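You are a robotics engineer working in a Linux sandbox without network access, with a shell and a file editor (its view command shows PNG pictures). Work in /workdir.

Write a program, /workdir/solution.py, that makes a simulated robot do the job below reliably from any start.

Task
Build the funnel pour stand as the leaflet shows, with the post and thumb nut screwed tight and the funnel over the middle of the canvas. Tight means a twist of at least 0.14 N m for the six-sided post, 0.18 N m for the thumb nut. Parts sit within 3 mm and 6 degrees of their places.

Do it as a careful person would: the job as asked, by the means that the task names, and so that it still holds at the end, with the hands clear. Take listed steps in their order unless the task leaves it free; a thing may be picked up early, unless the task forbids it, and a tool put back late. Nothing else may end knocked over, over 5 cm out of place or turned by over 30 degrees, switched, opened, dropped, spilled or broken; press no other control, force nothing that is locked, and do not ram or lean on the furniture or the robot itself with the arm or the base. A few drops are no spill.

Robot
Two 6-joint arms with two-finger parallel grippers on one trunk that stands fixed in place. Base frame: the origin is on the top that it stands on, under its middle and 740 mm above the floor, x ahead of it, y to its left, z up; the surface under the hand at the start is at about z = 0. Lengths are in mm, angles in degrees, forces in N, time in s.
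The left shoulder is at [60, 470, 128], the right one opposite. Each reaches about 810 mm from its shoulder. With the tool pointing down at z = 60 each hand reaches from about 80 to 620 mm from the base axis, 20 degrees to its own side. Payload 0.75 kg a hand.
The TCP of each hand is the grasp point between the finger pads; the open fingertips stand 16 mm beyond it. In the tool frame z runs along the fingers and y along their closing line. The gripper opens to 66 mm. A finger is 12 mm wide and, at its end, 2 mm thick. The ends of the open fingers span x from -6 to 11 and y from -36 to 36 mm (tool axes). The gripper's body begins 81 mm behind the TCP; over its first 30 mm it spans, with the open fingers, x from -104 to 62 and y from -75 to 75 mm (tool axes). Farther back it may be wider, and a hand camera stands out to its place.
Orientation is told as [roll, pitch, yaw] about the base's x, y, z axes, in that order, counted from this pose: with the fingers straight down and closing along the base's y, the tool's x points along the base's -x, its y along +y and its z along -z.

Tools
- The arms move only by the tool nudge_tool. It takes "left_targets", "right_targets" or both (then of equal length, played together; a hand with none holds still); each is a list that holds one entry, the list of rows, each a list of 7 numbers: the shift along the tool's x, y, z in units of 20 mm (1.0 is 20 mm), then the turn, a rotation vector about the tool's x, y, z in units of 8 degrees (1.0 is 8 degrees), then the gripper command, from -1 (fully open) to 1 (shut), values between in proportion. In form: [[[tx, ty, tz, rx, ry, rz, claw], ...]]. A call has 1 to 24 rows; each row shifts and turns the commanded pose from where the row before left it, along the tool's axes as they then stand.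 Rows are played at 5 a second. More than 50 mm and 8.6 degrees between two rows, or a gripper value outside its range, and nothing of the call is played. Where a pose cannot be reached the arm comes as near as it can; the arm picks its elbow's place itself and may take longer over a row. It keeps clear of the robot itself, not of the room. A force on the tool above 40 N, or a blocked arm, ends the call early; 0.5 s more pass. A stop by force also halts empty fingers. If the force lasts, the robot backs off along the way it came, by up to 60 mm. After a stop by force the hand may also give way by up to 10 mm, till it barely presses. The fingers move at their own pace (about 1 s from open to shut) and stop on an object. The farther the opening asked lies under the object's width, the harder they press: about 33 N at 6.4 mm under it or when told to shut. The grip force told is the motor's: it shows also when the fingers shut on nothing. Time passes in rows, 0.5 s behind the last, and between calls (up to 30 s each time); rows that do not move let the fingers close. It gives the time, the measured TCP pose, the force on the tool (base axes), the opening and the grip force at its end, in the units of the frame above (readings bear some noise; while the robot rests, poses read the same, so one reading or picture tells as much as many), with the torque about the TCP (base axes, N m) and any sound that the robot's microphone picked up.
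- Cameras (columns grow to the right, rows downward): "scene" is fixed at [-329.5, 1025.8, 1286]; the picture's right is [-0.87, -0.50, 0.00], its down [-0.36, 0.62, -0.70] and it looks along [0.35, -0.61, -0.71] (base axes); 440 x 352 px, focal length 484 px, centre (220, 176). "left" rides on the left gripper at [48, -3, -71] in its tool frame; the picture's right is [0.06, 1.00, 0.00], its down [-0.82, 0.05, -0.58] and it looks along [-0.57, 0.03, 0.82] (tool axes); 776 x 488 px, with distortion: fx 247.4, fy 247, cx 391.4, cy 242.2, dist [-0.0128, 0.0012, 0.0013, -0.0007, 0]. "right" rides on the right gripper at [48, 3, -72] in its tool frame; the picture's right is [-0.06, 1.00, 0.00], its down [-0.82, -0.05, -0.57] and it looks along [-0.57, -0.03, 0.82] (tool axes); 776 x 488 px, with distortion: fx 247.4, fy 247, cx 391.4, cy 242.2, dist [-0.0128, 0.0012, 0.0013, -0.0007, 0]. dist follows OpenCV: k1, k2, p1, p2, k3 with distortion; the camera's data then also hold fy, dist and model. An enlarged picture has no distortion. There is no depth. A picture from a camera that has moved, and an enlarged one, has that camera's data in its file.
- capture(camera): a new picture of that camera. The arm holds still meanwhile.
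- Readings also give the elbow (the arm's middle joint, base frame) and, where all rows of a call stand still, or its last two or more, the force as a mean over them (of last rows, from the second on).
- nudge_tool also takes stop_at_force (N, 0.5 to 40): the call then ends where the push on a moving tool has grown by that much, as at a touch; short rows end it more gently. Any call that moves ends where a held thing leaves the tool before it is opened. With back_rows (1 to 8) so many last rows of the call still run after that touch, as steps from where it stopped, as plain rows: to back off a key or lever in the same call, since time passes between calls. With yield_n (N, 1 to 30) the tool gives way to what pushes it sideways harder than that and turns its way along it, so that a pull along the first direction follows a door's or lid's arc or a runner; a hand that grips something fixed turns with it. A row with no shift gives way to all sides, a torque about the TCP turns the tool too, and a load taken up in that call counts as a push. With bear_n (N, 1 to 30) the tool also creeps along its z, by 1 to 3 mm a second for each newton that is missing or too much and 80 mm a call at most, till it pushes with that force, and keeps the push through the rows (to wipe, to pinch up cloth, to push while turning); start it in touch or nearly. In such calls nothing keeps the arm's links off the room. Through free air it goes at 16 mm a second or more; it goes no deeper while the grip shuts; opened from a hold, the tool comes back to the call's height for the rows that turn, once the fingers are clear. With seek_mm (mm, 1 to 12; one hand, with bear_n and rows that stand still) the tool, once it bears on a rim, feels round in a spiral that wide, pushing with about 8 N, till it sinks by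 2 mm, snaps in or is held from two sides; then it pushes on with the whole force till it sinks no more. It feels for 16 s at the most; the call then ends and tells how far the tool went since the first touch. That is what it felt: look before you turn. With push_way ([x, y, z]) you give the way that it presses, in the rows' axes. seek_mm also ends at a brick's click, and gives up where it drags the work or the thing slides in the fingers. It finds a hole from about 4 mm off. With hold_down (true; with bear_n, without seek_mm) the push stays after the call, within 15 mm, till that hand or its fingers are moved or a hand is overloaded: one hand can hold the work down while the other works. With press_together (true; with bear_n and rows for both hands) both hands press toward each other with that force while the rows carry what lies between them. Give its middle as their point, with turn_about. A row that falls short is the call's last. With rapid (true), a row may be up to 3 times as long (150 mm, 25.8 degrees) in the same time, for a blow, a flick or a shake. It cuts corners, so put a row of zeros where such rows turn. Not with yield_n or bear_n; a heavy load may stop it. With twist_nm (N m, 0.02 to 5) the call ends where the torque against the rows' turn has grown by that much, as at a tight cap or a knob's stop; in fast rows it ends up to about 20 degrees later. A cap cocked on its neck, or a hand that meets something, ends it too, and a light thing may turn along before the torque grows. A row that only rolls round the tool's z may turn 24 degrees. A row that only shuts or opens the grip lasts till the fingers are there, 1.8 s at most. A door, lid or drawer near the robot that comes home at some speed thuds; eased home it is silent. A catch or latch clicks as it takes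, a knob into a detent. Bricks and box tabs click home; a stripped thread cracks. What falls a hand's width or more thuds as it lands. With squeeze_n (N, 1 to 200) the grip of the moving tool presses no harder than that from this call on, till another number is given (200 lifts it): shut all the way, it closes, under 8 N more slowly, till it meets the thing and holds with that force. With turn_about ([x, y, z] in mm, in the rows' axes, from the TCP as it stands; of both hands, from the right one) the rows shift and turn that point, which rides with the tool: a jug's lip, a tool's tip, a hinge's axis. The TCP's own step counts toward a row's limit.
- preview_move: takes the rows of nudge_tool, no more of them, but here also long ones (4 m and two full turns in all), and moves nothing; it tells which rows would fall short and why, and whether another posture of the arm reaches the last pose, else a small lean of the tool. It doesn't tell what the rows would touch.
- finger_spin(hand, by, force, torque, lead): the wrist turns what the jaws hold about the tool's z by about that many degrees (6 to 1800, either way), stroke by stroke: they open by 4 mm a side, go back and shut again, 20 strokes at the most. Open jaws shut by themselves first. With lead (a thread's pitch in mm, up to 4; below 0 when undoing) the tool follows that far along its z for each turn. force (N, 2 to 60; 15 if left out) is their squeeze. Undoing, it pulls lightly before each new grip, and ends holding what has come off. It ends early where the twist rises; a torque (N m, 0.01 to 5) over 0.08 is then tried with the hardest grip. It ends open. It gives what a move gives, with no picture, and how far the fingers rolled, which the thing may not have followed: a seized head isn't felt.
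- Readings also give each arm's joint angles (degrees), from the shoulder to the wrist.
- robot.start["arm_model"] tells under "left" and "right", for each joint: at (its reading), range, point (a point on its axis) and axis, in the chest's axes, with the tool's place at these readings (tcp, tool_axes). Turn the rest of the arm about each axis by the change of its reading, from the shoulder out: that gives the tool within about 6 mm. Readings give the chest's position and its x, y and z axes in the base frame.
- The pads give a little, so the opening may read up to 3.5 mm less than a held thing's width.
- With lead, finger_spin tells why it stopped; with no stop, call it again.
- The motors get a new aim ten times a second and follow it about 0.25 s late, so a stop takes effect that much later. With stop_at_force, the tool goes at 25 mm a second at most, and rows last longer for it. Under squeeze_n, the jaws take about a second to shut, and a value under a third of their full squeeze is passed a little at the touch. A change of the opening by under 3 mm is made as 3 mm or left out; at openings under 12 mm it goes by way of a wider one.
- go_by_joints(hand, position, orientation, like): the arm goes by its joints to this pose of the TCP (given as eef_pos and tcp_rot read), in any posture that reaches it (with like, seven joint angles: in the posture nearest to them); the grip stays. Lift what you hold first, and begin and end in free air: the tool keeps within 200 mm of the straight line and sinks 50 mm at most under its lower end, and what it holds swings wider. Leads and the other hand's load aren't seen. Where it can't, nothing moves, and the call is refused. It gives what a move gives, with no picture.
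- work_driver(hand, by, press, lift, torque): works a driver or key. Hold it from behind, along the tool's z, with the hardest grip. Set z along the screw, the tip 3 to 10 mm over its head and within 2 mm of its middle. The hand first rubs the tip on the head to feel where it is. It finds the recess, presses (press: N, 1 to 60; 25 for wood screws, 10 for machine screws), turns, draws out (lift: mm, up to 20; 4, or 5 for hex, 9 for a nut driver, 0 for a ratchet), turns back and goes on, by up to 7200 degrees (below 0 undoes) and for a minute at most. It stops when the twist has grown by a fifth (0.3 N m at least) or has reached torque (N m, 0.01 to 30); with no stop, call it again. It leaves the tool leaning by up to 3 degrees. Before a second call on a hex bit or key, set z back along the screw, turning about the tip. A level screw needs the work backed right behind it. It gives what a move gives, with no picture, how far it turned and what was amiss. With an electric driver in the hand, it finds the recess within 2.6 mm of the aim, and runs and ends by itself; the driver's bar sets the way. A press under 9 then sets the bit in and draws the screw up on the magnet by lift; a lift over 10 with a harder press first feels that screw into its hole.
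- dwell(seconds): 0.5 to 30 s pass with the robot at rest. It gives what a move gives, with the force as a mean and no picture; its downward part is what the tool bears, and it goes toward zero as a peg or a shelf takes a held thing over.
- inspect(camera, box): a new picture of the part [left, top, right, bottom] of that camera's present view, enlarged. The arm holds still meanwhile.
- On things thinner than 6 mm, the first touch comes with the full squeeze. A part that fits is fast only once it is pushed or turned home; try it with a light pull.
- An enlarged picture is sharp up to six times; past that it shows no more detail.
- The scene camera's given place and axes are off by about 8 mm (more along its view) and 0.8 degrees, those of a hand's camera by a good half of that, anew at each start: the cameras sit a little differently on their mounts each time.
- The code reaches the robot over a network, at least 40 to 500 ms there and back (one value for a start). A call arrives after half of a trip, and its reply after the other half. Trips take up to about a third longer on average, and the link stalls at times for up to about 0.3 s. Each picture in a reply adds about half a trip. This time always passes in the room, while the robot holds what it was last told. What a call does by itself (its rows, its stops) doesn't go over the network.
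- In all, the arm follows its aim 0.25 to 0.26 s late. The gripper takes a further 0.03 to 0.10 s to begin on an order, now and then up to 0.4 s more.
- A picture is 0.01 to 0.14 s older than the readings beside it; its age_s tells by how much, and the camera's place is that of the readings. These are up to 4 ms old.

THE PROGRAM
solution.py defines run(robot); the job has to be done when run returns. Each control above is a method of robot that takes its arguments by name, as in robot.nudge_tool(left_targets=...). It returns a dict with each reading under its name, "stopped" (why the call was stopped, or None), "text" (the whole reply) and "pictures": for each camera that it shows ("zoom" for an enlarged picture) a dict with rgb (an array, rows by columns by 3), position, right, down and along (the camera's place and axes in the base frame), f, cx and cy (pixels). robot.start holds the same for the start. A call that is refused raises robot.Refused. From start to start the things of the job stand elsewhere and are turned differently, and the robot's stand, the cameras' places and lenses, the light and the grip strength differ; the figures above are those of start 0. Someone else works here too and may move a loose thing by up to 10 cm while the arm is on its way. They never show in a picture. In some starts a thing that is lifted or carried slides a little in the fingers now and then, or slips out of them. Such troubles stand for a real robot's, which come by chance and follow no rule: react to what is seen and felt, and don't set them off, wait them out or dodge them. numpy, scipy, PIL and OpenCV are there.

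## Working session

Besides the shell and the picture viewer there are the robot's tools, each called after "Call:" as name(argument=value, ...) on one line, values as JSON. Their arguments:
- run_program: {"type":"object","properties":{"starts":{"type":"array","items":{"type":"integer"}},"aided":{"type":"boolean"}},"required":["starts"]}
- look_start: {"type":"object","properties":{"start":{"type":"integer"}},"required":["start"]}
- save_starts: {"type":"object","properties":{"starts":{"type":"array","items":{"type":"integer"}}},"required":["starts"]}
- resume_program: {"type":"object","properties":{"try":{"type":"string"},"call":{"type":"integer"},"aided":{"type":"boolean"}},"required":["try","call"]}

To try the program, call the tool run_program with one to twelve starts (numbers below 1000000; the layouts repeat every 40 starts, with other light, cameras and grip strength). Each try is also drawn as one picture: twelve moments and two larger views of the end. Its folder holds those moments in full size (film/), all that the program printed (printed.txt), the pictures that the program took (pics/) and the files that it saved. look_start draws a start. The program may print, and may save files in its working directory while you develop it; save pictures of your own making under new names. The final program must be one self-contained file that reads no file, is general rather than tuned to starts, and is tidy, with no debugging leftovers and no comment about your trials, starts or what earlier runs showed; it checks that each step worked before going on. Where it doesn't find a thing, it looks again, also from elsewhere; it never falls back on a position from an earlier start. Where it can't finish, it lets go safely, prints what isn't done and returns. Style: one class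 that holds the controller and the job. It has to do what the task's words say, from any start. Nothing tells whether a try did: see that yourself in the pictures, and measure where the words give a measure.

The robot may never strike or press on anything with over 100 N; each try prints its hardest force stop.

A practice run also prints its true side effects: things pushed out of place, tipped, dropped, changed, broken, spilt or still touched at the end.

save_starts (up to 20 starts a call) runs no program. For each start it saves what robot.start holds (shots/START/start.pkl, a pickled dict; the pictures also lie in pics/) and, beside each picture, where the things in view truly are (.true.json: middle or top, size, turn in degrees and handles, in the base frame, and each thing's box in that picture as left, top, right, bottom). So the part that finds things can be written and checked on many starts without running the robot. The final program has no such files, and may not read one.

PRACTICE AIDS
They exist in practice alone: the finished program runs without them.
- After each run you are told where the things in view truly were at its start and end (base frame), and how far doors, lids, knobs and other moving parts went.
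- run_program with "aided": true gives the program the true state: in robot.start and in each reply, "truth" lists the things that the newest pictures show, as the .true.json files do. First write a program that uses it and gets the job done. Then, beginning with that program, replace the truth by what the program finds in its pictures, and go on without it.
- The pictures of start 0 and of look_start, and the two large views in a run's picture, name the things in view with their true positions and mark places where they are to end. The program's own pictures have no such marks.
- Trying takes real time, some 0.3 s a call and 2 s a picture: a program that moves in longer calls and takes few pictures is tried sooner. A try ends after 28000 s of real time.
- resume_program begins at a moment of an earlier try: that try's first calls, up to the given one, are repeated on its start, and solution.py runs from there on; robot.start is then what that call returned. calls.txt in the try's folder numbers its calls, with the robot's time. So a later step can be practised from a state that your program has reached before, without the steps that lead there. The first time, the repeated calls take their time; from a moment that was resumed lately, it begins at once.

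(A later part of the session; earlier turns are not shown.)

```bash
cd /workdir; cat src/m_control.py | head -520
```

```text
# ---------------------------------------------------------------- the controller and the job

PARTS = ["canvas", "funnel", "ring arm", "divider", "nut", "sleeve"] + 4 * ["riser"]
SEATS = {"canvas": shift(MIDDLE + 30 * Z), "post": shift(STUD), "sleeve": shift(STUD + 68 * Z),
         "ring arm": shift(STUD + 118 * Z) @ turn(Z, -90), "nut": shift(STUD + 138 * Z),
         "funnel": shift(MIDDLE + 76 * Z), "divider": shift(MIDDLE + 129 * Z)}
THREADS = {"post": Record(travel=5.3, pitch=1.25, flats=60, stroke=240, twist=0.35),
           "nut": Record(travel=8, pitch=1.25, flats=45, stroke=225, twist=0.3)}
SURVEY = [(0, 0, 0, 0, 420), (-110, -20, 10, -20, 340), (-80, 0, 110, -10, 330), (30, 20, 70, 0, 340),
          (110, 10, -10, 20, 360), (0, -20, -100, 15, 350), (70, -170, -60, 15, 340), (-40, -230, -120, 20, 350),
          (-20, -240, -10, 5, 340)]
FLAT = (30, 30, 0.01, 0.01, 0.01, 8)


class Setback(Exception):
    """A step went wrong. It may be tried again from a fresh look."""


def check(good, trouble):
    if not good:
        raise Setback(trouble)
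    return good


class FunnelStand:
    def __init__(self, robot):
        self.robot = robot
        self.left, self.right = self.arms = [make_arm(robot.start, hand) for hand in ("left", "right")]
        self.fixtures, self.parts, self.pan = [], [], None
        self.cloths = np.zeros((0, 3))
        self.note(robot.start)

    # ------------------------------------------------------------ what is where

    def things(self, *but):
        """Everything known on the table, but for these and for what the hands hold."""
        but = [*but, *(arm.held for arm in self.arms)]
        return [thing for thing in [*self.fixtures, self.pan, *self.parts] if thing and all(thing is not b for b in but)]

    def blockers(self, *but):
        held = [arm.held for arm in self.arms if arm.held and all(arm.held is not b for b in but)]
        return [thing for thing in self.things(*but) if thing.name != "board"] + held

    def scene(self, *but):
        return make_scene(self.things(*but), np.vstack([self.cloths, ROBOT]))

    def named(self, name):
        return next(thing for thing in self.fixtures + self.parts if thing.name == name)

    def arm_for(self, point):
        return min(self.arms, key=lambda arm: length(arm.shoulder - point))

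    def move_pan(self, pose):
        """Takes the pan, and what is built on it, to have that pose."""
        for part in self.parts:
            if part.built:
                part.pose = pose @ inverse(self.pan.pose) @ part.pose
        self.pan.pose = pose

    # ------------------------------------------------------------ moving

    def note(self, reply):
        self.reading = reply
        for arm in self.arms:
            arm.q = told_joints(arm, read_pose(reply, arm.hand))
            arm.gap = reply[arm.hand + "_finger_gap"]
            arm.tool = true_tool(arm, arm.q)
            if arm.held:
                arm.held.pose = arm.tool @ arm.grip

    def send(self, arm, moves, **options):
        """Plays the rows; tells why the robot stopped short, if it did."""
        rows = [[*(move[:3] / 20).tolist(), *(move[3:] / 8).tolist(), float(arm.claw)] for move in moves]
        self.note(self.robot.nudge_tool(**{arm.hand + "_targets": [rows]}, **options))
        stopped = self.reading["stopped"]
        if stopped:
            arm.play = -joint_slack(arm, arm.q)[0]
        if arm.held and ("left the tool" in str(stopped) or arm.gap < arm.width - 8):
            name, arm.held = arm.held.name, None
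            raise Setback(f"the {name} slipped from the fingers")
        return stopped

    def follow(self, arm, path, touching=False):
        """Leads the joints through a list of angles, ahead of them by their sag and by the play of their friction."""
        path = np.vstack([arm.q, path])
        sag, most = joint_slack(arm, path)
        plays = [arm.play]
        for step, limit in zip(np.diff(path, axis=0), most[1:]):
            play, way = np.clip(plays[-1], -limit, limit), np.sign(step)
            plays.append(play + (way * limit - play) * ramp(abs(step), 0, 0.08))
        poses = told_tool(arm, path + plays + sag)
        moves = []
        for move in inverse(poses[:-1]) @ poses[1:]:
            count = 1 + int(max(length(move[:3, 3]) / 48, length(twist_of(move)[3:]) / 8.3))
            parts = np.array([motion(twist_of(move) * k / count) for k in range(count + 1)])
            moves += [twist_of(part) for part in inverse(parts[:-1]) @ parts[1:]]
        for first in range(0, len(moves), 24):
            stopped = self.send(arm, moves[first:first + 24])
            if stopped:
                check(touching, f"the {arm.hand} arm was stopped: {stopped}")
                return
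        arm.play = path[-1] + plays[-1] - arm.q
        if not touching:
            sliding = way * (arm.q - path[max(0, len(path) - 4)]) > 0.1
            arm.play = np.where(sliding, way * limit, np.clip(arm.play, -limit, limit))

    def glide(self, arm, goal, stride=12, touching=False):
        """Moves the tool in a straight line, by about that many mm a row."""
        move = twist_of(inverse(arm.tool) @ goal)
        count = 2 + int(max(length(move[:3]) / stride, length(move[3:]) / min(stride, 6)))
        path = joints_for(arm, np.array([between(arm.tool, goal, (k + 1) / count) for k in range(count)]))
        check(abs(np.diff([arm.q, *path], axis=0)).max() < 40 and leeway(arm, path[-1]) > -4, "a pose is out of reach")
        self.follow(arm, path, touching)

    def settle(self, arm, goal, within=0.8):
        for _ in range(4):
            if length(twist_of(inverse(arm.tool) @ goal) * [1, 1, 0.5, 0.8, 0.8, 0.5]) < within:
                break
            self.glide(arm, goal)

    def sweep(self, arm, corners):
        """Moves the joints together, from one set of angles to the next."""
        path, pace = [arm.q], (18, 5) if arm.held else (30, 6.5)
        for corner in corners:
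            poses = told_tool(arm, np.linspace(path[-1], corner, 21))
            moves = np.array([twist_of(move) for move in inverse(poses[:-1]) @ poses[1:]])
            count = 1 + int(20 * (length(moves.reshape(-1, 2, 3)) / pace).max())
            path += [*np.linspace(path[-1], corner, count + 1)[1:], corner]
        self.follow(arm, path[1:])

    def travel(self, arm, goal):
        """Goes to a pose in free air by a way that is clear, the other arm having made room."""
        for other in self.arms:
            if other is not arm:
                self.park(other)
        arm.parked = False
        self.sweep(arm, check(route(arm, self.scene(), goal), "there is no free way"))

    def park(self, arm):
        if not arm.parked:
            self.sweep(arm, check(route(arm, self.scene(), tool_pose((200, arm.side * 350, 260))), "there is no free way"))
            arm.parked = True

    def set_gap(self, arm, gap, squeeze=200):
        if arm.claw != 1 - gap / 33:
            arm.claw = 1 - gap / 33
            self.send(arm, np.zeros((2, 6)), squeeze_n=squeeze)

    def back_off(self, arm, by=45):
        """Draws the hand back along its fingers, as far as the arm reaches."""
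        self.glide(arm, within_reach(arm, arm.tool @ shift(-by * Z), 0), 8)

    def release(self, arm, gap):
        arm.held = None
        self.glide(arm, arm.tool)
        self.set_gap(arm, gap)
        self.back_off(arm)

    def roll(self, arm, degrees, **options):
        """Turns the wrist alone; tells why it stopped short, if it did."""
        count = int(np.clip(abs(degrees) / 5, 1, 24))
        return self.send(arm, count * [np.r_[0, 0, 0, 0, 0, degrees / count]], **options)

    # ------------------------------------------------------------ looking

    def look(self, arm, thing=None):
        """The hand's picture and, if a thing is given, an enlarged one of it."""
        self.note(self.robot.dwell(seconds=0.5))
        views = [make_view(self.robot.capture(camera=arm.hand)["pictures"][arm.hand], arm, self.reading)]
        if thing:
            pixels = project(views[0], apply(thing.pose, thing.shape.corners)[:, None] + 14 * STAR).reshape(-1, 2)
            box = np.clip([pixels.min(0), pixels.max(0)], 0, views[0].size).round().astype(int)
            if 8 < np.ptp(box, axis=0).min() and np.ptp(box, axis=0).max() < 420:
                reply = self.robot.inspect(camera=arm.hand, box=box.ravel().tolist())
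                views.append(make_view(reply["pictures"]["zoom"], arm, self.reading))
        return views

    def look_round(self, point, distance, count, thing=None):
        """Pictures of a place from several sides."""
        arm, views = self.arm_for(point), []
        for _ in range(count):
            eyes = [view.eye for view in views[::-1]]
            self.travel(arm, plan_sight(arm, self.scene(), self.blockers(thing), point, distance, eyes))
            self.set_gap(arm, OPEN)
            views += self.look(arm, thing)
        return views

    def scan(self, arm):
        """Looks over the arm's side of the table, and learns the arm's errors from the board that lies there."""
        board, views = make_thing("board", shift((330, arm.side * 265, 0))), []
        set_errors(arm, np.zeros(18))
        arm.parked = False
        for x, y, yaw, lean, distance in SURVEY:
            tool = sight(arm, board.pose[:3, 3] + (x, arm.side * y, 0), arm.side * yaw, lean, distance)
            self.sweep(arm, [joints_for(arm, within_reach(arm, tool))])
            views += self.look(arm)
            arm.tint = find_tint(views)
            if len(views) == 1:
                board.pose = find_flat("board", views, [], [(180, 500), sorted(arm.side * np.array([100, 450]))])
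            calibrate([arm], [board], views, (40, 30, 20, 10, 6) if len(views) < 5 else (15, 6))
            self.note(self.reading)
        self.sweep(arm, [joints_for(arm, tool_pose((200, arm.side * 350, 260)))])
        return board, views

    def survey(self):
        """Finds out how the arms truly stand, and where everything is."""
        self.fixtures, self.parts, self.pan = [], [], None
        self.park(self.left)
        (funnel_board, views), (riser_board, more) = self.scan(self.right), self.scan(self.left)
        views, boards = views + more, [funnel_board, riser_board]
        centre = (funnel_board.pose + riser_board.pose)[:2, 3] / 2
        tray = make_thing("tray", find_flat("tray", views, [], centre[:, None] + [(-150, 120), (-70, 70)]))
        calibrate(self.arms, [*boards, tray], views, (25, 15, 10, 6, 4, 3, 2, 1.5, 1.5))
        self.note(self.reading)
        check(min(support(mark, views, [])[0] for mark in (*boards, tray)) > 0.45, "the boards and the pan aren't found")
        near = best_views(views, middle_of(tray), [])
        self.pan = make_thing("pan", max(tray.pose @ turn(Z, steps(0, 270, 90)),
                                         key=lambda pose: support(make_thing("pegs", pose), near, [])[0]))
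        self.pan_yaw = heading(self.pan.pose[:3, 0])
        leaflets = [make_thing("leaflet", shift([*centre + (270, y), 0])) for y in steps(-60, 60, 30)]
        for leaflet in leaflets:
            fit(leaflet, views, [], FLAT, 25)
        leaflet = max(leaflets, key=lambda leaflet: sum(support(leaflet, views, [])))
        self.fixtures = [*boards, leaflet, make_thing("block", riser_board.pose @ shift((-40, 0, 6))),
                         make_thing("holder", funnel_board.pose @ shift((75, 60, 6))),
                         make_thing("peg", funnel_board.pose @ shift((90, -22, 6))),
                         make_thing("peg", funnel_board.pose @ shift((90, -80, 6)))]
        self.parts = [make_thing("post", self.fixtures[-1].pose)]
        self.cloths = find_cloths(views)
        for name in PARTS:
            board = riser_board if name in ("riser", "canvas") else funnel_board
            own = [view for view in views if view.arm is self.arm_for(middle_of(board))]
            self.parts.append(make_thing(name, board.pose @ shift(-300 * Z)))
            if not self.detect(self.parts[-1], own, middle_of(board), 220, 0.3):
                self.search(self.parts[-1])

    def detect(self, part, views, point, radius, least=0.42, poses=()):
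        """Looks for the part in these views, within that radius of the point; tells whether it is found."""
        blockers, area = self.blockers(part), point[:2, None] + [-radius, radius]
        masks = blockers + [make_thing("cover", self.pan.pose)] * (part.name in ("riser", "canvas", "post"))
        levels = [0] + [48] * any(other.name == "canvas" and other.built for other in self.parts)
        spots = [spot for level in levels for spot in likely_spots(part.name, views, masks, area, level, 1 + (radius > 50) * 2)]
        found = find(part.name, views, blockers, spots, poses)
        if found and found.score[0] > least:
            part.pose = tidied(found)
            return True
        return False

    def search(self, part):
        """Looks for a part that isn't where it was: first near there, then all over the table."""
        part.built = False
        last = np.clip(middle_of(part), (180, -420, 15), (430, 420, 15))
        for point in [last, *sorted(grid((200, 400), (-380, -130, 130, 380), [15]).reshape(-1, 3), key=lambda p: length(p - last))]:
            if self.detect(part, self.look_round(point, 280, 3), point, 190):
                return
        raise Setback(f"the {part.name} isn't to be found")

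    def study(self, part):
        """Measures a part's pose from two sides, and follows up any neighbour that has moved."""
        for _ in range(3):
            views = self.look_round(middle_of(part), 130 + 1.3 * part.shape.radius, 2, part)
            if self.detect(part, views, middle_of(part), 25, poses=[part.pose]):
                break
            if not self.detect(part, views, middle_of(part), 130):
                self.search(part)
        else:
            raise Setback(f"the {part.name} can't be made out")
        for other in self.parts:
            if other is not part and not other.built and gone(other, views, self.blockers(other)):
                if not self.detect(other, views, middle_of(other), 130):
                    self.search(other)

    def track_pan(self, views):
        """Fits the pan to these views; tells whether they bear it out."""
        pan, blockers = make_thing("pan", self.pan.pose), self.blockers(self.pan)
        for reach in (1, 7, 25):
            fit(pan, views, blockers, FLAT, reach)
            if support(pan, views, blockers)[0] > 0.45:
                self.move_pan(pan.pose)
                return True
        return False

    def study_pan(self):
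        for count in (1, 2, 3):
            views = self.look_round(middle_of(self.pan), 250 + 30 * count, count, self.pan)
            if self.track_pan(views):
                return
            pose = find_flat("tray", views, self.blockers(self.pan), self.pan.pose[:2, 3:] + [-120, 120])
            self.move_pan(pose @ turn(Z, 90 * round(heading((inverse(pose) @ self.pan.pose)[:3, 0]) / 90)))
            if self.track_pan(views):
                return
        raise Setback("the pan isn't to be found")

    def confirm(self, arm, part):
        """A last look, from just before the grasp, that the part is still there."""
        views, seen = self.look(arm, part)[-1:], make_thing(part.name, part.pose)
        fit(seen, views, self.blockers(part), (2, 2, 0.2, 0.3, 0.3, 2), 1)
        check(support(seen, views, self.blockers(part))[0] > 0.35, f"the {part.name} has moved")
        part.pose = seen.pose

    def measure_grip(self, arm, views):
        """Finds how the part sits in the fingers."""
        part, blockers = arm.held, self.blockers(arm.held)
        best, most = None, 0.35
        for slide, tilt in sorted(grid((0, 6, -6), (0, 12, -12, 25, -25)).reshape(-1, 2), key=lambda pair: length(pair * [2, 1])):
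            guess = make_thing(part.name, arm.tool @ shift(slide * Z) @ turn(Y, tilt) @ arm.grip)
            fit(guess, views, blockers, (3, 0.5 + part.shape.radius / 30, 3, 1.5, 8, 1.5), 4, arm.tool[:3, :3])
            score = support(guess, views, blockers)[0]
            if score > most:
                best, most = guess, score + 0.03
            if most > 0.63:
                break
        part.pose = check(best, f"the {part.name} can't be made out in the fingers").pose
        arm.grip = inverse(arm.tool) @ part.pose

    # ------------------------------------------------------------ handling

    def take_hold(self, arm, part, width, squeeze=200):
        self.set_gap(arm, 0, squeeze)
        check(abs(arm.gap - width) < 6, f"the fingers missed the {part.name}")
        arm.held, arm.grip, arm.width, part.built = part, inverse(arm.tool) @ part.pose, arm.gap, False

    def pick(self, arm, part, grasp):
        grip = GRIPS[part.name]
        self.travel(arm, part.pose @ grasp @ BACK)
        self.set_gap(arm, OPEN)
        self.confirm(arm, part)
        self.set_gap(arm, grip.wide)
        self.settle(arm, part.pose @ grasp @ shift(-25 * Z), 1.2)
        self.glide(arm, part.pose @ grasp, 6)
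        self.settle(arm, part.pose @ grasp, 1.5)
        self.take_hold(arm, part, grip.width, grip.squeeze)
        self.glide(arm, shift(25 * Z) @ arm.tool, 6)

    def seat_of(self, part):
        """Where the part belongs, given how the things under it stand."""
        if part.name == "funnel":
            return frame(self.pan.pose[:3, :3], apply(self.named("ring arm").pose, (105, 0, -42)))
        if part.name == "divider":
            return frame(self.pan.pose[:3, :3], apply(self.named("funnel").pose, 53 * Z))
        return self.pan.pose @ part.seat @ shift((THREADS[part.name].travel if part.name in THREADS else 0) * Z)

    def lower(self, arm, goal, mouth):
        """Lowers what the hand holds through the mouth of its seat and home; tells whether it went."""
        def height():
            return arm.tool[2, 3] - goal[2, 3]

        self.settle(arm, shift((mouth + 11) * Z) @ goal, 1)
        for level in (mouth + 7, mouth + 3.5):
            self.glide(arm, shift(level * Z) @ goal, 3)
        for level in [*np.arange(mouth - 5, 2, -12), -3]:
            self.glide(arm, shift(level * Z) @ goal, 3, touching=True)
            if height() > max(level, 0) + 3:
                self.glide(arm, shift((level - 3) * Z) @ goal, 3, touching=True)
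            if height() > max(level, 0) + 3:
                return False
        return True

    def insert(self, arm, part, place):
        """Brings the held part over its seat, takes aim there and lowers it, a little aside if it doesn't go."""
        grip = GRIPS[part.name]
        for aside in 1.3 * np.array([0 * X, 0 * X, X, -X, Y, -Y]):
            hover = shift((grip.mouth + 18) * Z) @ tool_at_seat(place, arm.grip, self.seat_of(part), grip.period)
            if length(hover[:2, 3] - arm.tool[:2, 3]) > 12:
                self.travel(arm, hover)
            self.settle(arm, hover, 3)
            views = self.look(arm, part)
            check(self.track_pan(views[:1]), "the pan has moved")
            self.measure_grip(arm, views[-1:])
            goal = shift(aside) @ tool_at_seat(place, arm.grip, self.seat_of(part), grip.period)
            check(strain(arm, goal) + crowding(self.scene(), grip.wide, goal) < np.inf, f"the {part.name} is held askew")
            if self.lower(arm, goal, grip.mouth):
                return
            self.glide(arm, shift((goal[2, 3] + grip.mouth + 12 - arm.tool[2, 3]) * Z) @ arm.tool, 5)
        raise Setback(f"the {part.name} won't go on")

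    def set_down(self, arm, rest, place):
        """Leaves the held part at a resting pose on the table."""
        part, grip = arm.held, GRIPS[arm.held.name]
        self.travel(arm, shift(20 * Z) @ tool_at_seat(place, arm.grip, rest, grip.period))
        self.measure_grip(arm, self.look(arm, part)[-1:])
        self.glide(arm, shift(-2 * Z) @ tool_at_seat(place, arm.grip, rest, grip.period), 3, touching=True)
        self.release(arm, grip.wide)

    def shove(self, plan, pinch):
        """Pushes something with the fingers, or pinches it and draws it along, leading the arm by as much as it lags."""
        arm, goal = check(plan, "there is no room for the hand").arm, plan.move @ plan.tool
        self.travel(arm, plan.tool @ BACK)
        self.set_gap(arm, plan.gap)
        self.settle(arm, plan.tool @ shift(-20 * Z), 1.2)
        self.glide(arm, plan.tool, 6)
        self.settle(arm, plan.tool, 1.5)
        if pinch:
            self.set_gap(arm, 0, pinch)
        aim, way = goal, length(plan.move[:3, :3] @ plan.tool[:3, 3] + plan.move[:3, 3] - plan.tool[:3, 3])
        for _ in range(4):
            self.glide(arm, aim, 2 + way / 12, touching=True)
            miss = (goal[:3, 3] - arm.tool[:3, 3]) * [1, 1, 0]
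            aim = shift(0.8 * miss) @ aim
            if length(miss) < 0.6 + way / 25 or length(aim[:3, 3] - goal[:3, 3]) > 35:
                break
        self.release(arm, plan.gap)

    def recover(self):
        """Frees the hands after a setback: sets down what they hold, and draws them back."""
        for arm in self.arms:
            if arm.held:
                self.glide(arm, shift(15 * Z) @ arm.tool, 5)
                rest, place = check(plan_put_aside(arm, self.scene()), "there is no room to put the part down")
                self.set_down(arm, rest, place)
            elif not arm.parked:
                self.release(arm, min(arm.gap + 14, OPEN))

    # ------------------------------------------------------------ the steps of the job

    def place_pan(self):
        """Slides the pan to where both arms can work on it."""
        for _ in range(8):
            goal = plan_pan_place(self.left, self.right, self.pan, self.things(self.pan), self.pan_yaw)
            way = length(twist_of(inverse(self.pan.pose) @ goal) * [1, 1, 0, 0, 0, 2])
            if way < 8:
                return
            self.shove(plan_drag(self.arms, self.scene(self.pan), self.pan, between(self.pan.pose, goal, min(1, 80 / way))), 200)
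            self.move_pan(between(self.pan.pose, goal, min(1, 80 / way)))
            self.study_pan()

    def on_seat(self, part):
        """Whether the part sits where it belongs; a threaded one anywhere along its thread."""
        miss = inverse(self.seat_of(part)) @ part.pose
        depth = THREADS[part.name].travel if part.name in THREADS else 0
        turned = abs(wrap(heading(miss[:3, 0]), 90)) if part.name == "divider" else 0
        return (length(miss[:2, 3]) < 3 and -2.5 - depth < miss[2, 3] < 2.5 and angle(miss[:3, 2], Z) < 6 and turned < 4)

    def install(self, part):
        """Moves a part onto its seat, by way of a new grasp if need be."""
        for _ in range(6):
            self.study(part)
            part.built = self.on_seat(part)
            if part.built:
                return
            seat = self.seat_of(part)
            plan = check(plan_move(self.arms, self.scene(part), part, seat), f"the {part.name} can't be grasped")
            self.pick(plan.arm, part, plan.grasp)
            if plan.seat is not seat:
                self.set_down(plan.arm, plan.seat, plan.place)
                continue
            self.insert(plan.arm, part, plan.place)
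            if part.name in THREADS and lean_of(plan.arm.tool) < 4:
                self.roll(plan.arm, -150 - plan.arm.q[5])
                self.roll(plan.arm, 300, twist_nm=THREADS[part.name].twist)
            self.release(plan.arm, GRIPS[part.name].wide)
        raise Setback(f"the {part.name} doesn't stay on its seat")

    def install_riser(self, pin):
        """Puts on the pin the riser that is easiest to get at."""
        def room(riser):
            return self.scene(riser).tree.query(middle_of(riser) + 15 * Z)[0]

        seat = shift(PINS[pin])
        risers = [part for part in self.parts if part.name == "riser"]
        riser = next((r for r in risers if np.array_equal(r.seat, seat)), None) or max(
            (r for r in risers if r.seat is None), key=room)
        riser.seat = seat
        self.install(riser)

    def move_canvas(self, canvas):
        """Pinches the canvas at an edge, and lays it on the risers, its far edge first."""
        block = self.named("block")
        props = apply(block.pose, block.shape.corners)
        plan = check(plan_canvas(self.left, self.scene(canvas), canvas.pose, props, self.seat_of(canvas)),
                     "the canvas can't be grasped")
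        arm, (_, tilt) = plan.arm, plan.pick
        self.travel(arm, shift(-4 * Z) @ canvas_stances(canvas.pose, plan.grasp, props, tilt)[0] @ BACK)
        self.set_gap(arm, OPEN)
        self.confirm(arm, canvas)
        under, holding = canvas_stances(canvas.pose, plan.grasp, props, tilt)
        self.settle(arm, shift(-4 * Z) @ under @ shift(-35 * Z), 1.5)
        self.glide(arm, shift(-4 * Z) @ under, 6)
        self.glide(arm, between(under, holding, 0.5), 4, touching=True)
        self.take_hold(arm, canvas, 17)
        arm.grip = inverse(plan.grasp)
        self.glide(arm, shift(25 * Z) @ holding, 5)
        arm.width = arm.gap

        spin, tilt = inverse(self.seat_of(canvas)) @ plan.place[0], plan.place[1]

        def stances():
            seat = self.seat_of(canvas)
            return canvas_stances(seat @ spin, inverse(arm.grip), riser_tops(seat), tilt)

        self.travel(arm, shift(22 * Z) @ stances()[1])
        views = self.look(arm)
        self.measure_grip(arm, views)
        under, holding = stances()
        self.settle(arm, shift(10 * Z) @ holding, 1.2)
        self.glide(arm, holding, 3, touching=True)
        arm.held = None
        self.set_gap(arm, OPEN)
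        self.glide(arm, under, 3)
        self.glide(arm, shift(-5 * Z) @ under, 3)
        self.back_off(arm)
        canvas.pose = self.seat_of(canvas)

    def install_canvas(self):
        """Lays the canvas on the risers, and nudges it till it is centred and square."""
        canvas, extra = self.named("canvas"), 0
        for _ in range(10):
            self.study(canvas)
            seat = self.seat_of(canvas)
            seat = seat @ turn(Z, 180 * round(heading((inverse(seat) @ canvas.pose)[:3, 0]) / 180))
            miss = twist_of(inverse(seat) @ canvas.pose)
            canvas.built = length(miss[:2]) < 30 and abs(miss[2]) < 4
            if not canvas.built:
                self.move_canvas(canvas)
            elif length(miss[:2]) < 1.5 and abs(miss[5]) < 2:
                return
            else:
                plan = plan_push(self.arms, self.scene(canvas), canvas, seat, extra)
```

```bash
cd /workdir; tail -n +520 src/m_control.py; wc -l src/*.py; cat dev/tail.py dev/mk.py dev/R.py dev/build.py dev/c.py dev/pics.py
```

```text
                plan = plan_push(self.arms, self.scene(canvas), canvas, seat, extra)
                self.shove(plan, 0)
                canvas.pose = shift(unit(plan.move[:3, 3]) * dot(seat[:3, 3] - canvas.pose[:3, 3], unit(plan.move[:3, 3]))) @ canvas.pose
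        raise Setback("the canvas won't come to its place")

    def tighten(self, part):
        """Screws a part down stroke by stroke, till the twist stops the wrist twice over."""
        thread, grip = THREADS[part.name], GRIPS[part.name]
        home = self.pan.pose @ part.seat
        above = np.clip(part.pose[2, 3] - home[2, 3], 0, thread.travel)
        tools = frame(turn(Z, heading(part.pose[:3, 0]) + np.arange(0, 360, thread.flats))[:, :3, :3], home[:3, 3]) @ grip.plain
        arm = min(self.arms, key=lambda arm: length(arm.shoulder - home[:3, 3]) - 25 * (arm is self.right))
        tool = tools[abs(joints_for(arm, tools)[:, 5] + 125).argmin()]
        self.travel(arm, within_reach(arm, shift((above + 25) * Z) @ tool, 0))
        self.set_gap(arm, grip.wide)
        for _ in range(int(2 * 360 * thread.travel / thread.pitch / thread.stroke)):
            self.settle(arm, shift(above * Z) @ tool)
            self.set_gap(arm, 0)
            check(abs(arm.gap - grip.width) < 6, f"the fingers missed the {part.name}")
            start = arm.q[5]
            if self.roll(arm, thread.stroke, twist_nm=thread.twist):
                self.glide(arm, arm.tool)
                if self.roll(arm, 40, twist_nm=thread.twist):
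                    part.pose = frame(turn(Z, heading(arm.tool[:3, 0]))[:3, :3], home[:3, 3])
                    self.release(arm, grip.wide)
                    return
            self.set_gap(arm, grip.wide)
            above = max(above - (arm.q[5] - start) / 360 * thread.pitch, 0)
            self.roll(arm, -thread.flats * round((arm.q[5] + 125) / thread.flats))
            tool = frame(turn(Z, heading(arm.tool[:3, 0]) + 180)[:3, :3], home[:3, 3]) @ grip.plain
        raise Setback(f"the {part.name} doesn't come tight")

    def screw_on(self, part):
        self.install(part)
        self.tighten(part)
        self.study_pan()
        self.study(part)
        check(abs((inverse(self.pan.pose @ part.seat) @ part.pose)[2, 3]) < 2, f"the {part.name} isn't down")

    def ring_offset(self):
        """By how much the ring arm is turned, anticlockwise, from over the canvas's middle."""
        ring = self.named("ring arm")
        self.study(ring)
        return heading(apply(inverse(self.pan.pose @ SEATS["ring arm"]) @ ring.pose, 105 * X))

    def screw_on_nut(self):
        """Tightens the nut, which drags the ring arm clockwise; turning that on clockwise keeps the nut tight."""
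        nut, ring = self.named("nut"), self.named("ring arm")
        self.screw_on(nut)
        for _ in range(6):
            offset = self.ring_offset()
            if abs(offset) < 0.7:
                return
            by = -offset + 8 * (offset < 0)
            self.shove(plan_ring_turn(self.arms, self.scene(ring), ring, by), 15)
            ring.pose = ring.pose @ turn(Z, by)
            self.tighten(nut)
        raise Setback("the ring arm won't come over the canvas's middle")

    def persist(self, step):
        for _ in range(6):
            try:
                return step() or True
            except Setback as trouble:
                print("Setback:", trouble)
                try:
                    self.recover()
                except Setback as more:
                    print("Setback:", more)
        return False

    def build(self):
        def part(name):
            self.named(name).seat = SEATS[name] @ turn(Z, 8 * (name == "ring arm"))
            return self.named(name)

        todo = [("finding the parts", self.survey), ("placing the pan", self.place_pan),
                *((f"riser {pin + 1}", lambda pin=pin: self.install_riser(pin)) for pin in range(4)),
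                ("the canvas", lambda: part("canvas") and self.install_canvas()),
                ("the post", lambda: self.screw_on(part("post"))),
                ("the sleeve", lambda: self.install(part("sleeve"))),
                ("the ring arm", lambda: self.install(part("ring arm"))),
                ("the thumb nut", lambda: part("nut") and self.screw_on_nut()),
                ("the funnel", lambda: self.install(part("funnel"))),
                ("the divider", lambda: self.install(part("divider")))]
        while todo and self.persist(todo[0][1]):
            todo.pop(0)
        for arm in self.arms:
            self.persist(lambda: self.park(arm))
        print("Not done: " + ", ".join(what for what, _ in todo) if todo else "The stand is built.")


def run(robot):
    FunnelStand(robot).build()
  214 src/a_geometry.py
  110 src/b_shapes.py
   97 src/c_parts.py
  165 src/d_vision.py
  147 src/e_find.py
  346 src/f_plan.py
  613 src/m_control.py
 1692 total


# ================================================================ development harness
import pickle, time, sys, os, traceback, glob, resource
np.set_printoptions(precision=1, suppress=True, linewidth=200)
_out = open(os.environ.get('OUT', 'out.txt'), 'a')
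_J = Record(job=None, depth=0)
def log(*a):
    print('#%-4d' % (_J.job.robot.n if _J.job else 0) + '  ' * _J.depth, *a, file=_out, flush=True)
def _strip(rep):
    rep = dict(rep); rep['pictures'] = {k: {**v, 'rgb': cv2.imencode('.png', v['rgb'])[1]} for k, v in (rep.get('pictures') or {}).items()}; return rep
def _unstrip(rep):
    rep = dict(rep); rep['pictures'] = {k: {**v, 'rgb': cv2.imdecode(v['rgb'], 1)} for k, v in rep['pictures'].items()}; return rep
def read_calls(run):
    f = open(glob.glob('/workdir/runs/%s/calls.pkl' % run)[0], 'rb')
    try:
        while 1: yield pickle.load(f)
    except (EOFError, pickle.UnpicklingError): pass
class Halt(BaseException): pass
class Recorder:
    """Records the calls; replays those of an earlier try up to a call, then goes on live."""
    def __init__(s, robot, replay=None, upto=0):
        s.r = robot; s.n = 0; s.upto = upto; s.Refused = getattr(robot, 'Refused', RuntimeError)
        s.old = replay and read_calls(replay); s.start = _unstrip(next(s.old)[2]) if replay else robot.start
        s.f = open('calls.pkl' if robot else os.devnull, 'wb'); pickle.dump(('start', {}, _strip(s.start)), s.f)
    def __getattr__(s, name):
        def call(**kw):
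            s.n += 1
            if s.n <= s.upto:
                old = next(s.old, None)
                if old is None or old[0] != name: log('REPLAY DIVERGED', name, old and old[0]); raise Halt()
                if isinstance(old[2], str): raise s.Refused(old[2])
                rep = _unstrip(old[2])
            elif s.r is None: raise Halt()
            else:
                try: rep = getattr(s.r, name)(**kw)
                except s.r.Refused as e:
                    log('REFUSED', name, e); pickle.dump((name, kw, str(e)), s.f); raise
            pickle.dump((name, kw, _strip(rep)), s.f); s.f.flush()
            if rep.get('stopped'): log('STOP', rep['stopped'][:70])
            if 'sound' in rep.get('text', '').lower(): log('SOUND', [l for l in rep['text'].splitlines() if 'sound' in l.lower()])
            return rep
        return call
def _pose(T): return '%s t%.0f h%.0f' % (T[:3, 3], angle(T[:3, 2], Z), heading(T[:3, 0]))
def _tool(T): return '%s lean %.0f>%.0f' % (T[:3, 3], lean_of(T), heading(T[:3, 2]))
def _show(x):
    if isinstance(x, Record): return getattr(x, 'hand', None) or getattr(x, 'name', '')
    return '%.1f' % x if isinstance(x, (int, float)) else ''
def _force(arm): return 'F%s gap %.1f' % (np.array(_J.job.reading[arm.hand + '_contact_force']), arm.gap)
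def _wrap(name, after=None, enter=True):
    owner = FunnelStand if hasattr(FunnelStand, name) else None
    fn = getattr(owner, name) if owner else globals()[name]
    def call(*a, **k):
        b = a[1:] if owner else a; t = time.process_time()
        if enter: log(name, *filter(None, map(_show, b)))
        _J.depth += enter
        try: r = fn(*a, **k)
        finally: _J.depth -= enter
        if after:
            m = after(r, *b, **k); t = time.process_time() - t
            if m: log('=' if enter else name, m, '(%.0fs)' % t if t > 3 and not enter else '')
        return r
    setattr(owner, name, call) if owner else globals().__setitem__(name, call)
_support = support
def support(*a):
    _J.last = _support(*a); return _J.last
_wrap('survey', lambda r: ' | '.join('%s %s' % (t.name, _pose(t.pose)) for t in [_J.job.pan] + _J.job.fixtures[:3]) + ' errors %s' % [a.errors[:6] for a in _J.job.arms])
for _n in ('place_pan', 'install', 'install_canvas', 'move_canvas', 'tighten', 'search', 'recover', 'set_down', 'insert'): _wrap(_n)
_wrap('find', lambda r, name, *a: '%s %s' % (name, '%s %.2f/%.2f' % (_pose(r.pose), *r.score) if r else None), False)
_wrap('track_pan', lambda r, v: '%s %s %.2f' % (r, _pose(_J.job.pan.pose), _J.last[0]), False)
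_wrap('confirm', lambda r, arm, p: '%s %.2f' % (_pose(p.pose), _J.last[0]), False)
_wrap('measure_grip', lambda r, arm, v: 'in tool %s axis %s %.2f' % (arm.grip[:3, 3], 100 * arm.grip[:3, 2], _support(arm.held, v, _J.job.blockers(arm.held))[0]), False)
_wrap('take_hold', lambda r, arm, p, *a: '%s in tool %s %s' % (p.name, arm.grip[:3, 3], _force(arm)), False)
_wrap('plan_move', lambda r, arms, sc, t, seat: r and '%s %.1f pick %s place %s %s' % (r.arm.hand, r.cost, _tool(t.pose @ r.grasp), _tool(r.place), '' if r.seat is seat else 'REST') or 'NONE', False)
_wrap('plan_canvas', lambda r, *a: r and '%.1f pick %s tilt %d place %s tilt %d' % (r.cost, _tool(r.pick[0] @ r.grasp), r.pick[1], _tool(r.place[0] @ r.grasp), r.place[1]) or 'NONE', False)
_wrap('plan_pan_place', lambda r, *a: _pose(r), False)
_wrap('shove', lambda r, plan, pinch: '%s from %s to %s' % (plan.arm.hand, _tool(plan.tool), (plan.move @ plan.tool)[:3, 3]))
_wrap('lower', lambda r, arm, goal, mouth: '%s miss %s %s' % (r, arm.tool[:3, 3] - goal[:3, 3], _force(arm)), False)
_wrap('on_seat', lambda r, p: '%s %s' % (r, twist_of(inverse(_J.job.seat_of(p)) @ p.pose)[:3]), False)
_wrap('ring_offset', lambda r: '%.2f' % r, False)
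_wrap('roll', lambda r, arm, d, **k: r and 'q5 %.0f T%s %s' % (arm.q[5], 100 * np.array(_J.job.reading[arm.hand + '_wrist_torque']), _force(arm)), False)
_wrap('gone', lambda r, t, *a: r and t.name, False)
_wrap('route', lambda r, arm, sc, goal: r is None and 'NONE %s -> %s' % (_tool(arm.tool), _tool(goal)), False)
_init = Setback.__init__
Setback.__init__ = lambda s, m: (log('SETBACK', m), _init(s, m))[1]
REPLAY = None, 0
def run(robot):
    rec = Recorder(robot, *REPLAY); _J.job = FunnelStand(rec)
    try: _J.job.build()
    except Exception: log(traceback.format_exc()); raise
    log('END t=%.0f cpu=%.0f mem=%d' % (_J.job.reading['t'], time.process_time(), resource.getrusage(resource.RUSAGE_SELF).ru_maxrss / 1024))
import sys,build
extra='REPLAY = %r, %s\n'%tuple(sys.argv[1:3]) if len(sys.argv)>2 else ''
open('/workdir/solution.py','w').write("import os\nos.environ['OMP_NUM_THREADS']=os.environ['OPENBLAS_NUM_THREADS']='1'\n"+build.source()+open('/workdir/dev/tail.py').read()+extra+''.join(open('/workdir/dev/'+f).read() for f in sys.argv[3:]))
"""from R import *; J=replay('027_start3',200) -> job state at that call; sol.* holds the program"""
import os,sys,types,linecache,build
os.environ.setdefault('OUT','/tmp/replay.txt'); open(os.environ['OUT'],'w')
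text=build.source()+open('/workdir/dev/tail.py').read(); sol=types.ModuleType('sol'); sys.modules['sol']=sol
linecache.cache['/workdir/dev/_sol.py']=(len(text),None,text.splitlines(True),'/workdir/dev/_sol.py'); exec(compile(text,'/workdir/dev/_sol.py','exec'),sol.__dict__)
globals().update({k:v for k,v in sol.__dict__.items() if not k.startswith('__')})
from mont import mont
def replay(run,upto):
    sol._J.depth=0; J=sol._J.job=FunnelStand(Recorder(None,run,upto)); J.seen=[]; look=J.look
    def keep(*a):
        v=look(*a); J.seen+=v; return v
    J.look=keep
    try: J.build()
    except Halt: pass
    return J
def draw(v,things,blockers=(),gamma=1,W=500):
    s=min(W/v.rgb.shape[1],W/v.rgb.shape[0]); im=cv2.resize((255*(v.rgb/255.)**gamma).astype(np.uint8),None,fx=s,fy=s,interpolation=cv2.INTER_AREA)
    for t in things:
        for u in (outline(v,t,blockers,5/s).pixels+.5)*s-.5: cv2.circle(im,tuple(np.round(u*16).astype(int).tolist()),12,(0,255,0),-1,cv2.LINE_AA,4)
    return im
import glob,sys,types
def files(): return sorted(glob.glob('/workdir/src/[a-z]_*.py'))
def source(): return ''.join(open(f).read() for f in files())
def load():
    m=types.ModuleType('sol'); sys.modules['sol']=m; text=source()
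    import linecache; name='/workdir/dev/_sol.py'; linecache.cache[name]=(len(text),None,text.splitlines(True),name)
    exec(compile(text,name,'exec'),m.__dict__)
    return m
if __name__=='__main__': open('/workdir/solution.py','w').write(source())
import sys,numpy as np
from R import *
run,lo,hi,h=sys.argv[1],int(sys.argv[2]),int(sys.argv[3]),sys.argv[4]
for n,(name,kw,r) in enumerate(read_calls(run)):
    if lo<=n<=hi and h+'_eef_pos' in r:
        rows=np.array(kw.get(h+'_targets',[[[0]*7]])[0])
        print(n,name[:5],len(rows),'d',(read_pose(r,h)[:3,:3]@rows[:,:3].sum(0)*20),'pos',np.array(r[h+'_eef_pos']),'F',np.array(r[h+'_contact_force']),'T',100*np.array(r[h+'_wrist_torque']),'gap',r[h+'_finger_gap'],r['stopped'] or '')
import sys,glob,cv2,numpy as np,os
from mont import mont
d=sorted(glob.glob('/workdir/runs/%s*'%sys.argv[1]))[0]; fs=[f for f in sorted(glob.glob(d+'/pics/*.png')) if not os.path.basename(f).startswith('000')]
lo=int(sys.argv[2]) if len(sys.argv)>2 else 0; hi=int(sys.argv[3]) if len(sys.argv)>3 else 9999; W=int(sys.argv[4]) if len(sys.argv)>4 else 400
fs=[f for f in fs if lo<=int(os.path.basename(f).split('_')[0])<=hi]
def rd(f):
    im=cv2.imread(f)[...,::-1]; im=(255*(im/255.)**.75).astype(np.uint8); s=min(W/im.shape[1],W*.75/im.shape[0]); return cv2.resize(im,None,fx=s,fy=s,interpolation=cv2.INTER_AREA)
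mont([rd(f) for f in fs],min(len(fs),1600//W),'/workdir/pics/a.png',labels=[os.path.basename(f)[:-4] for f in fs])
```

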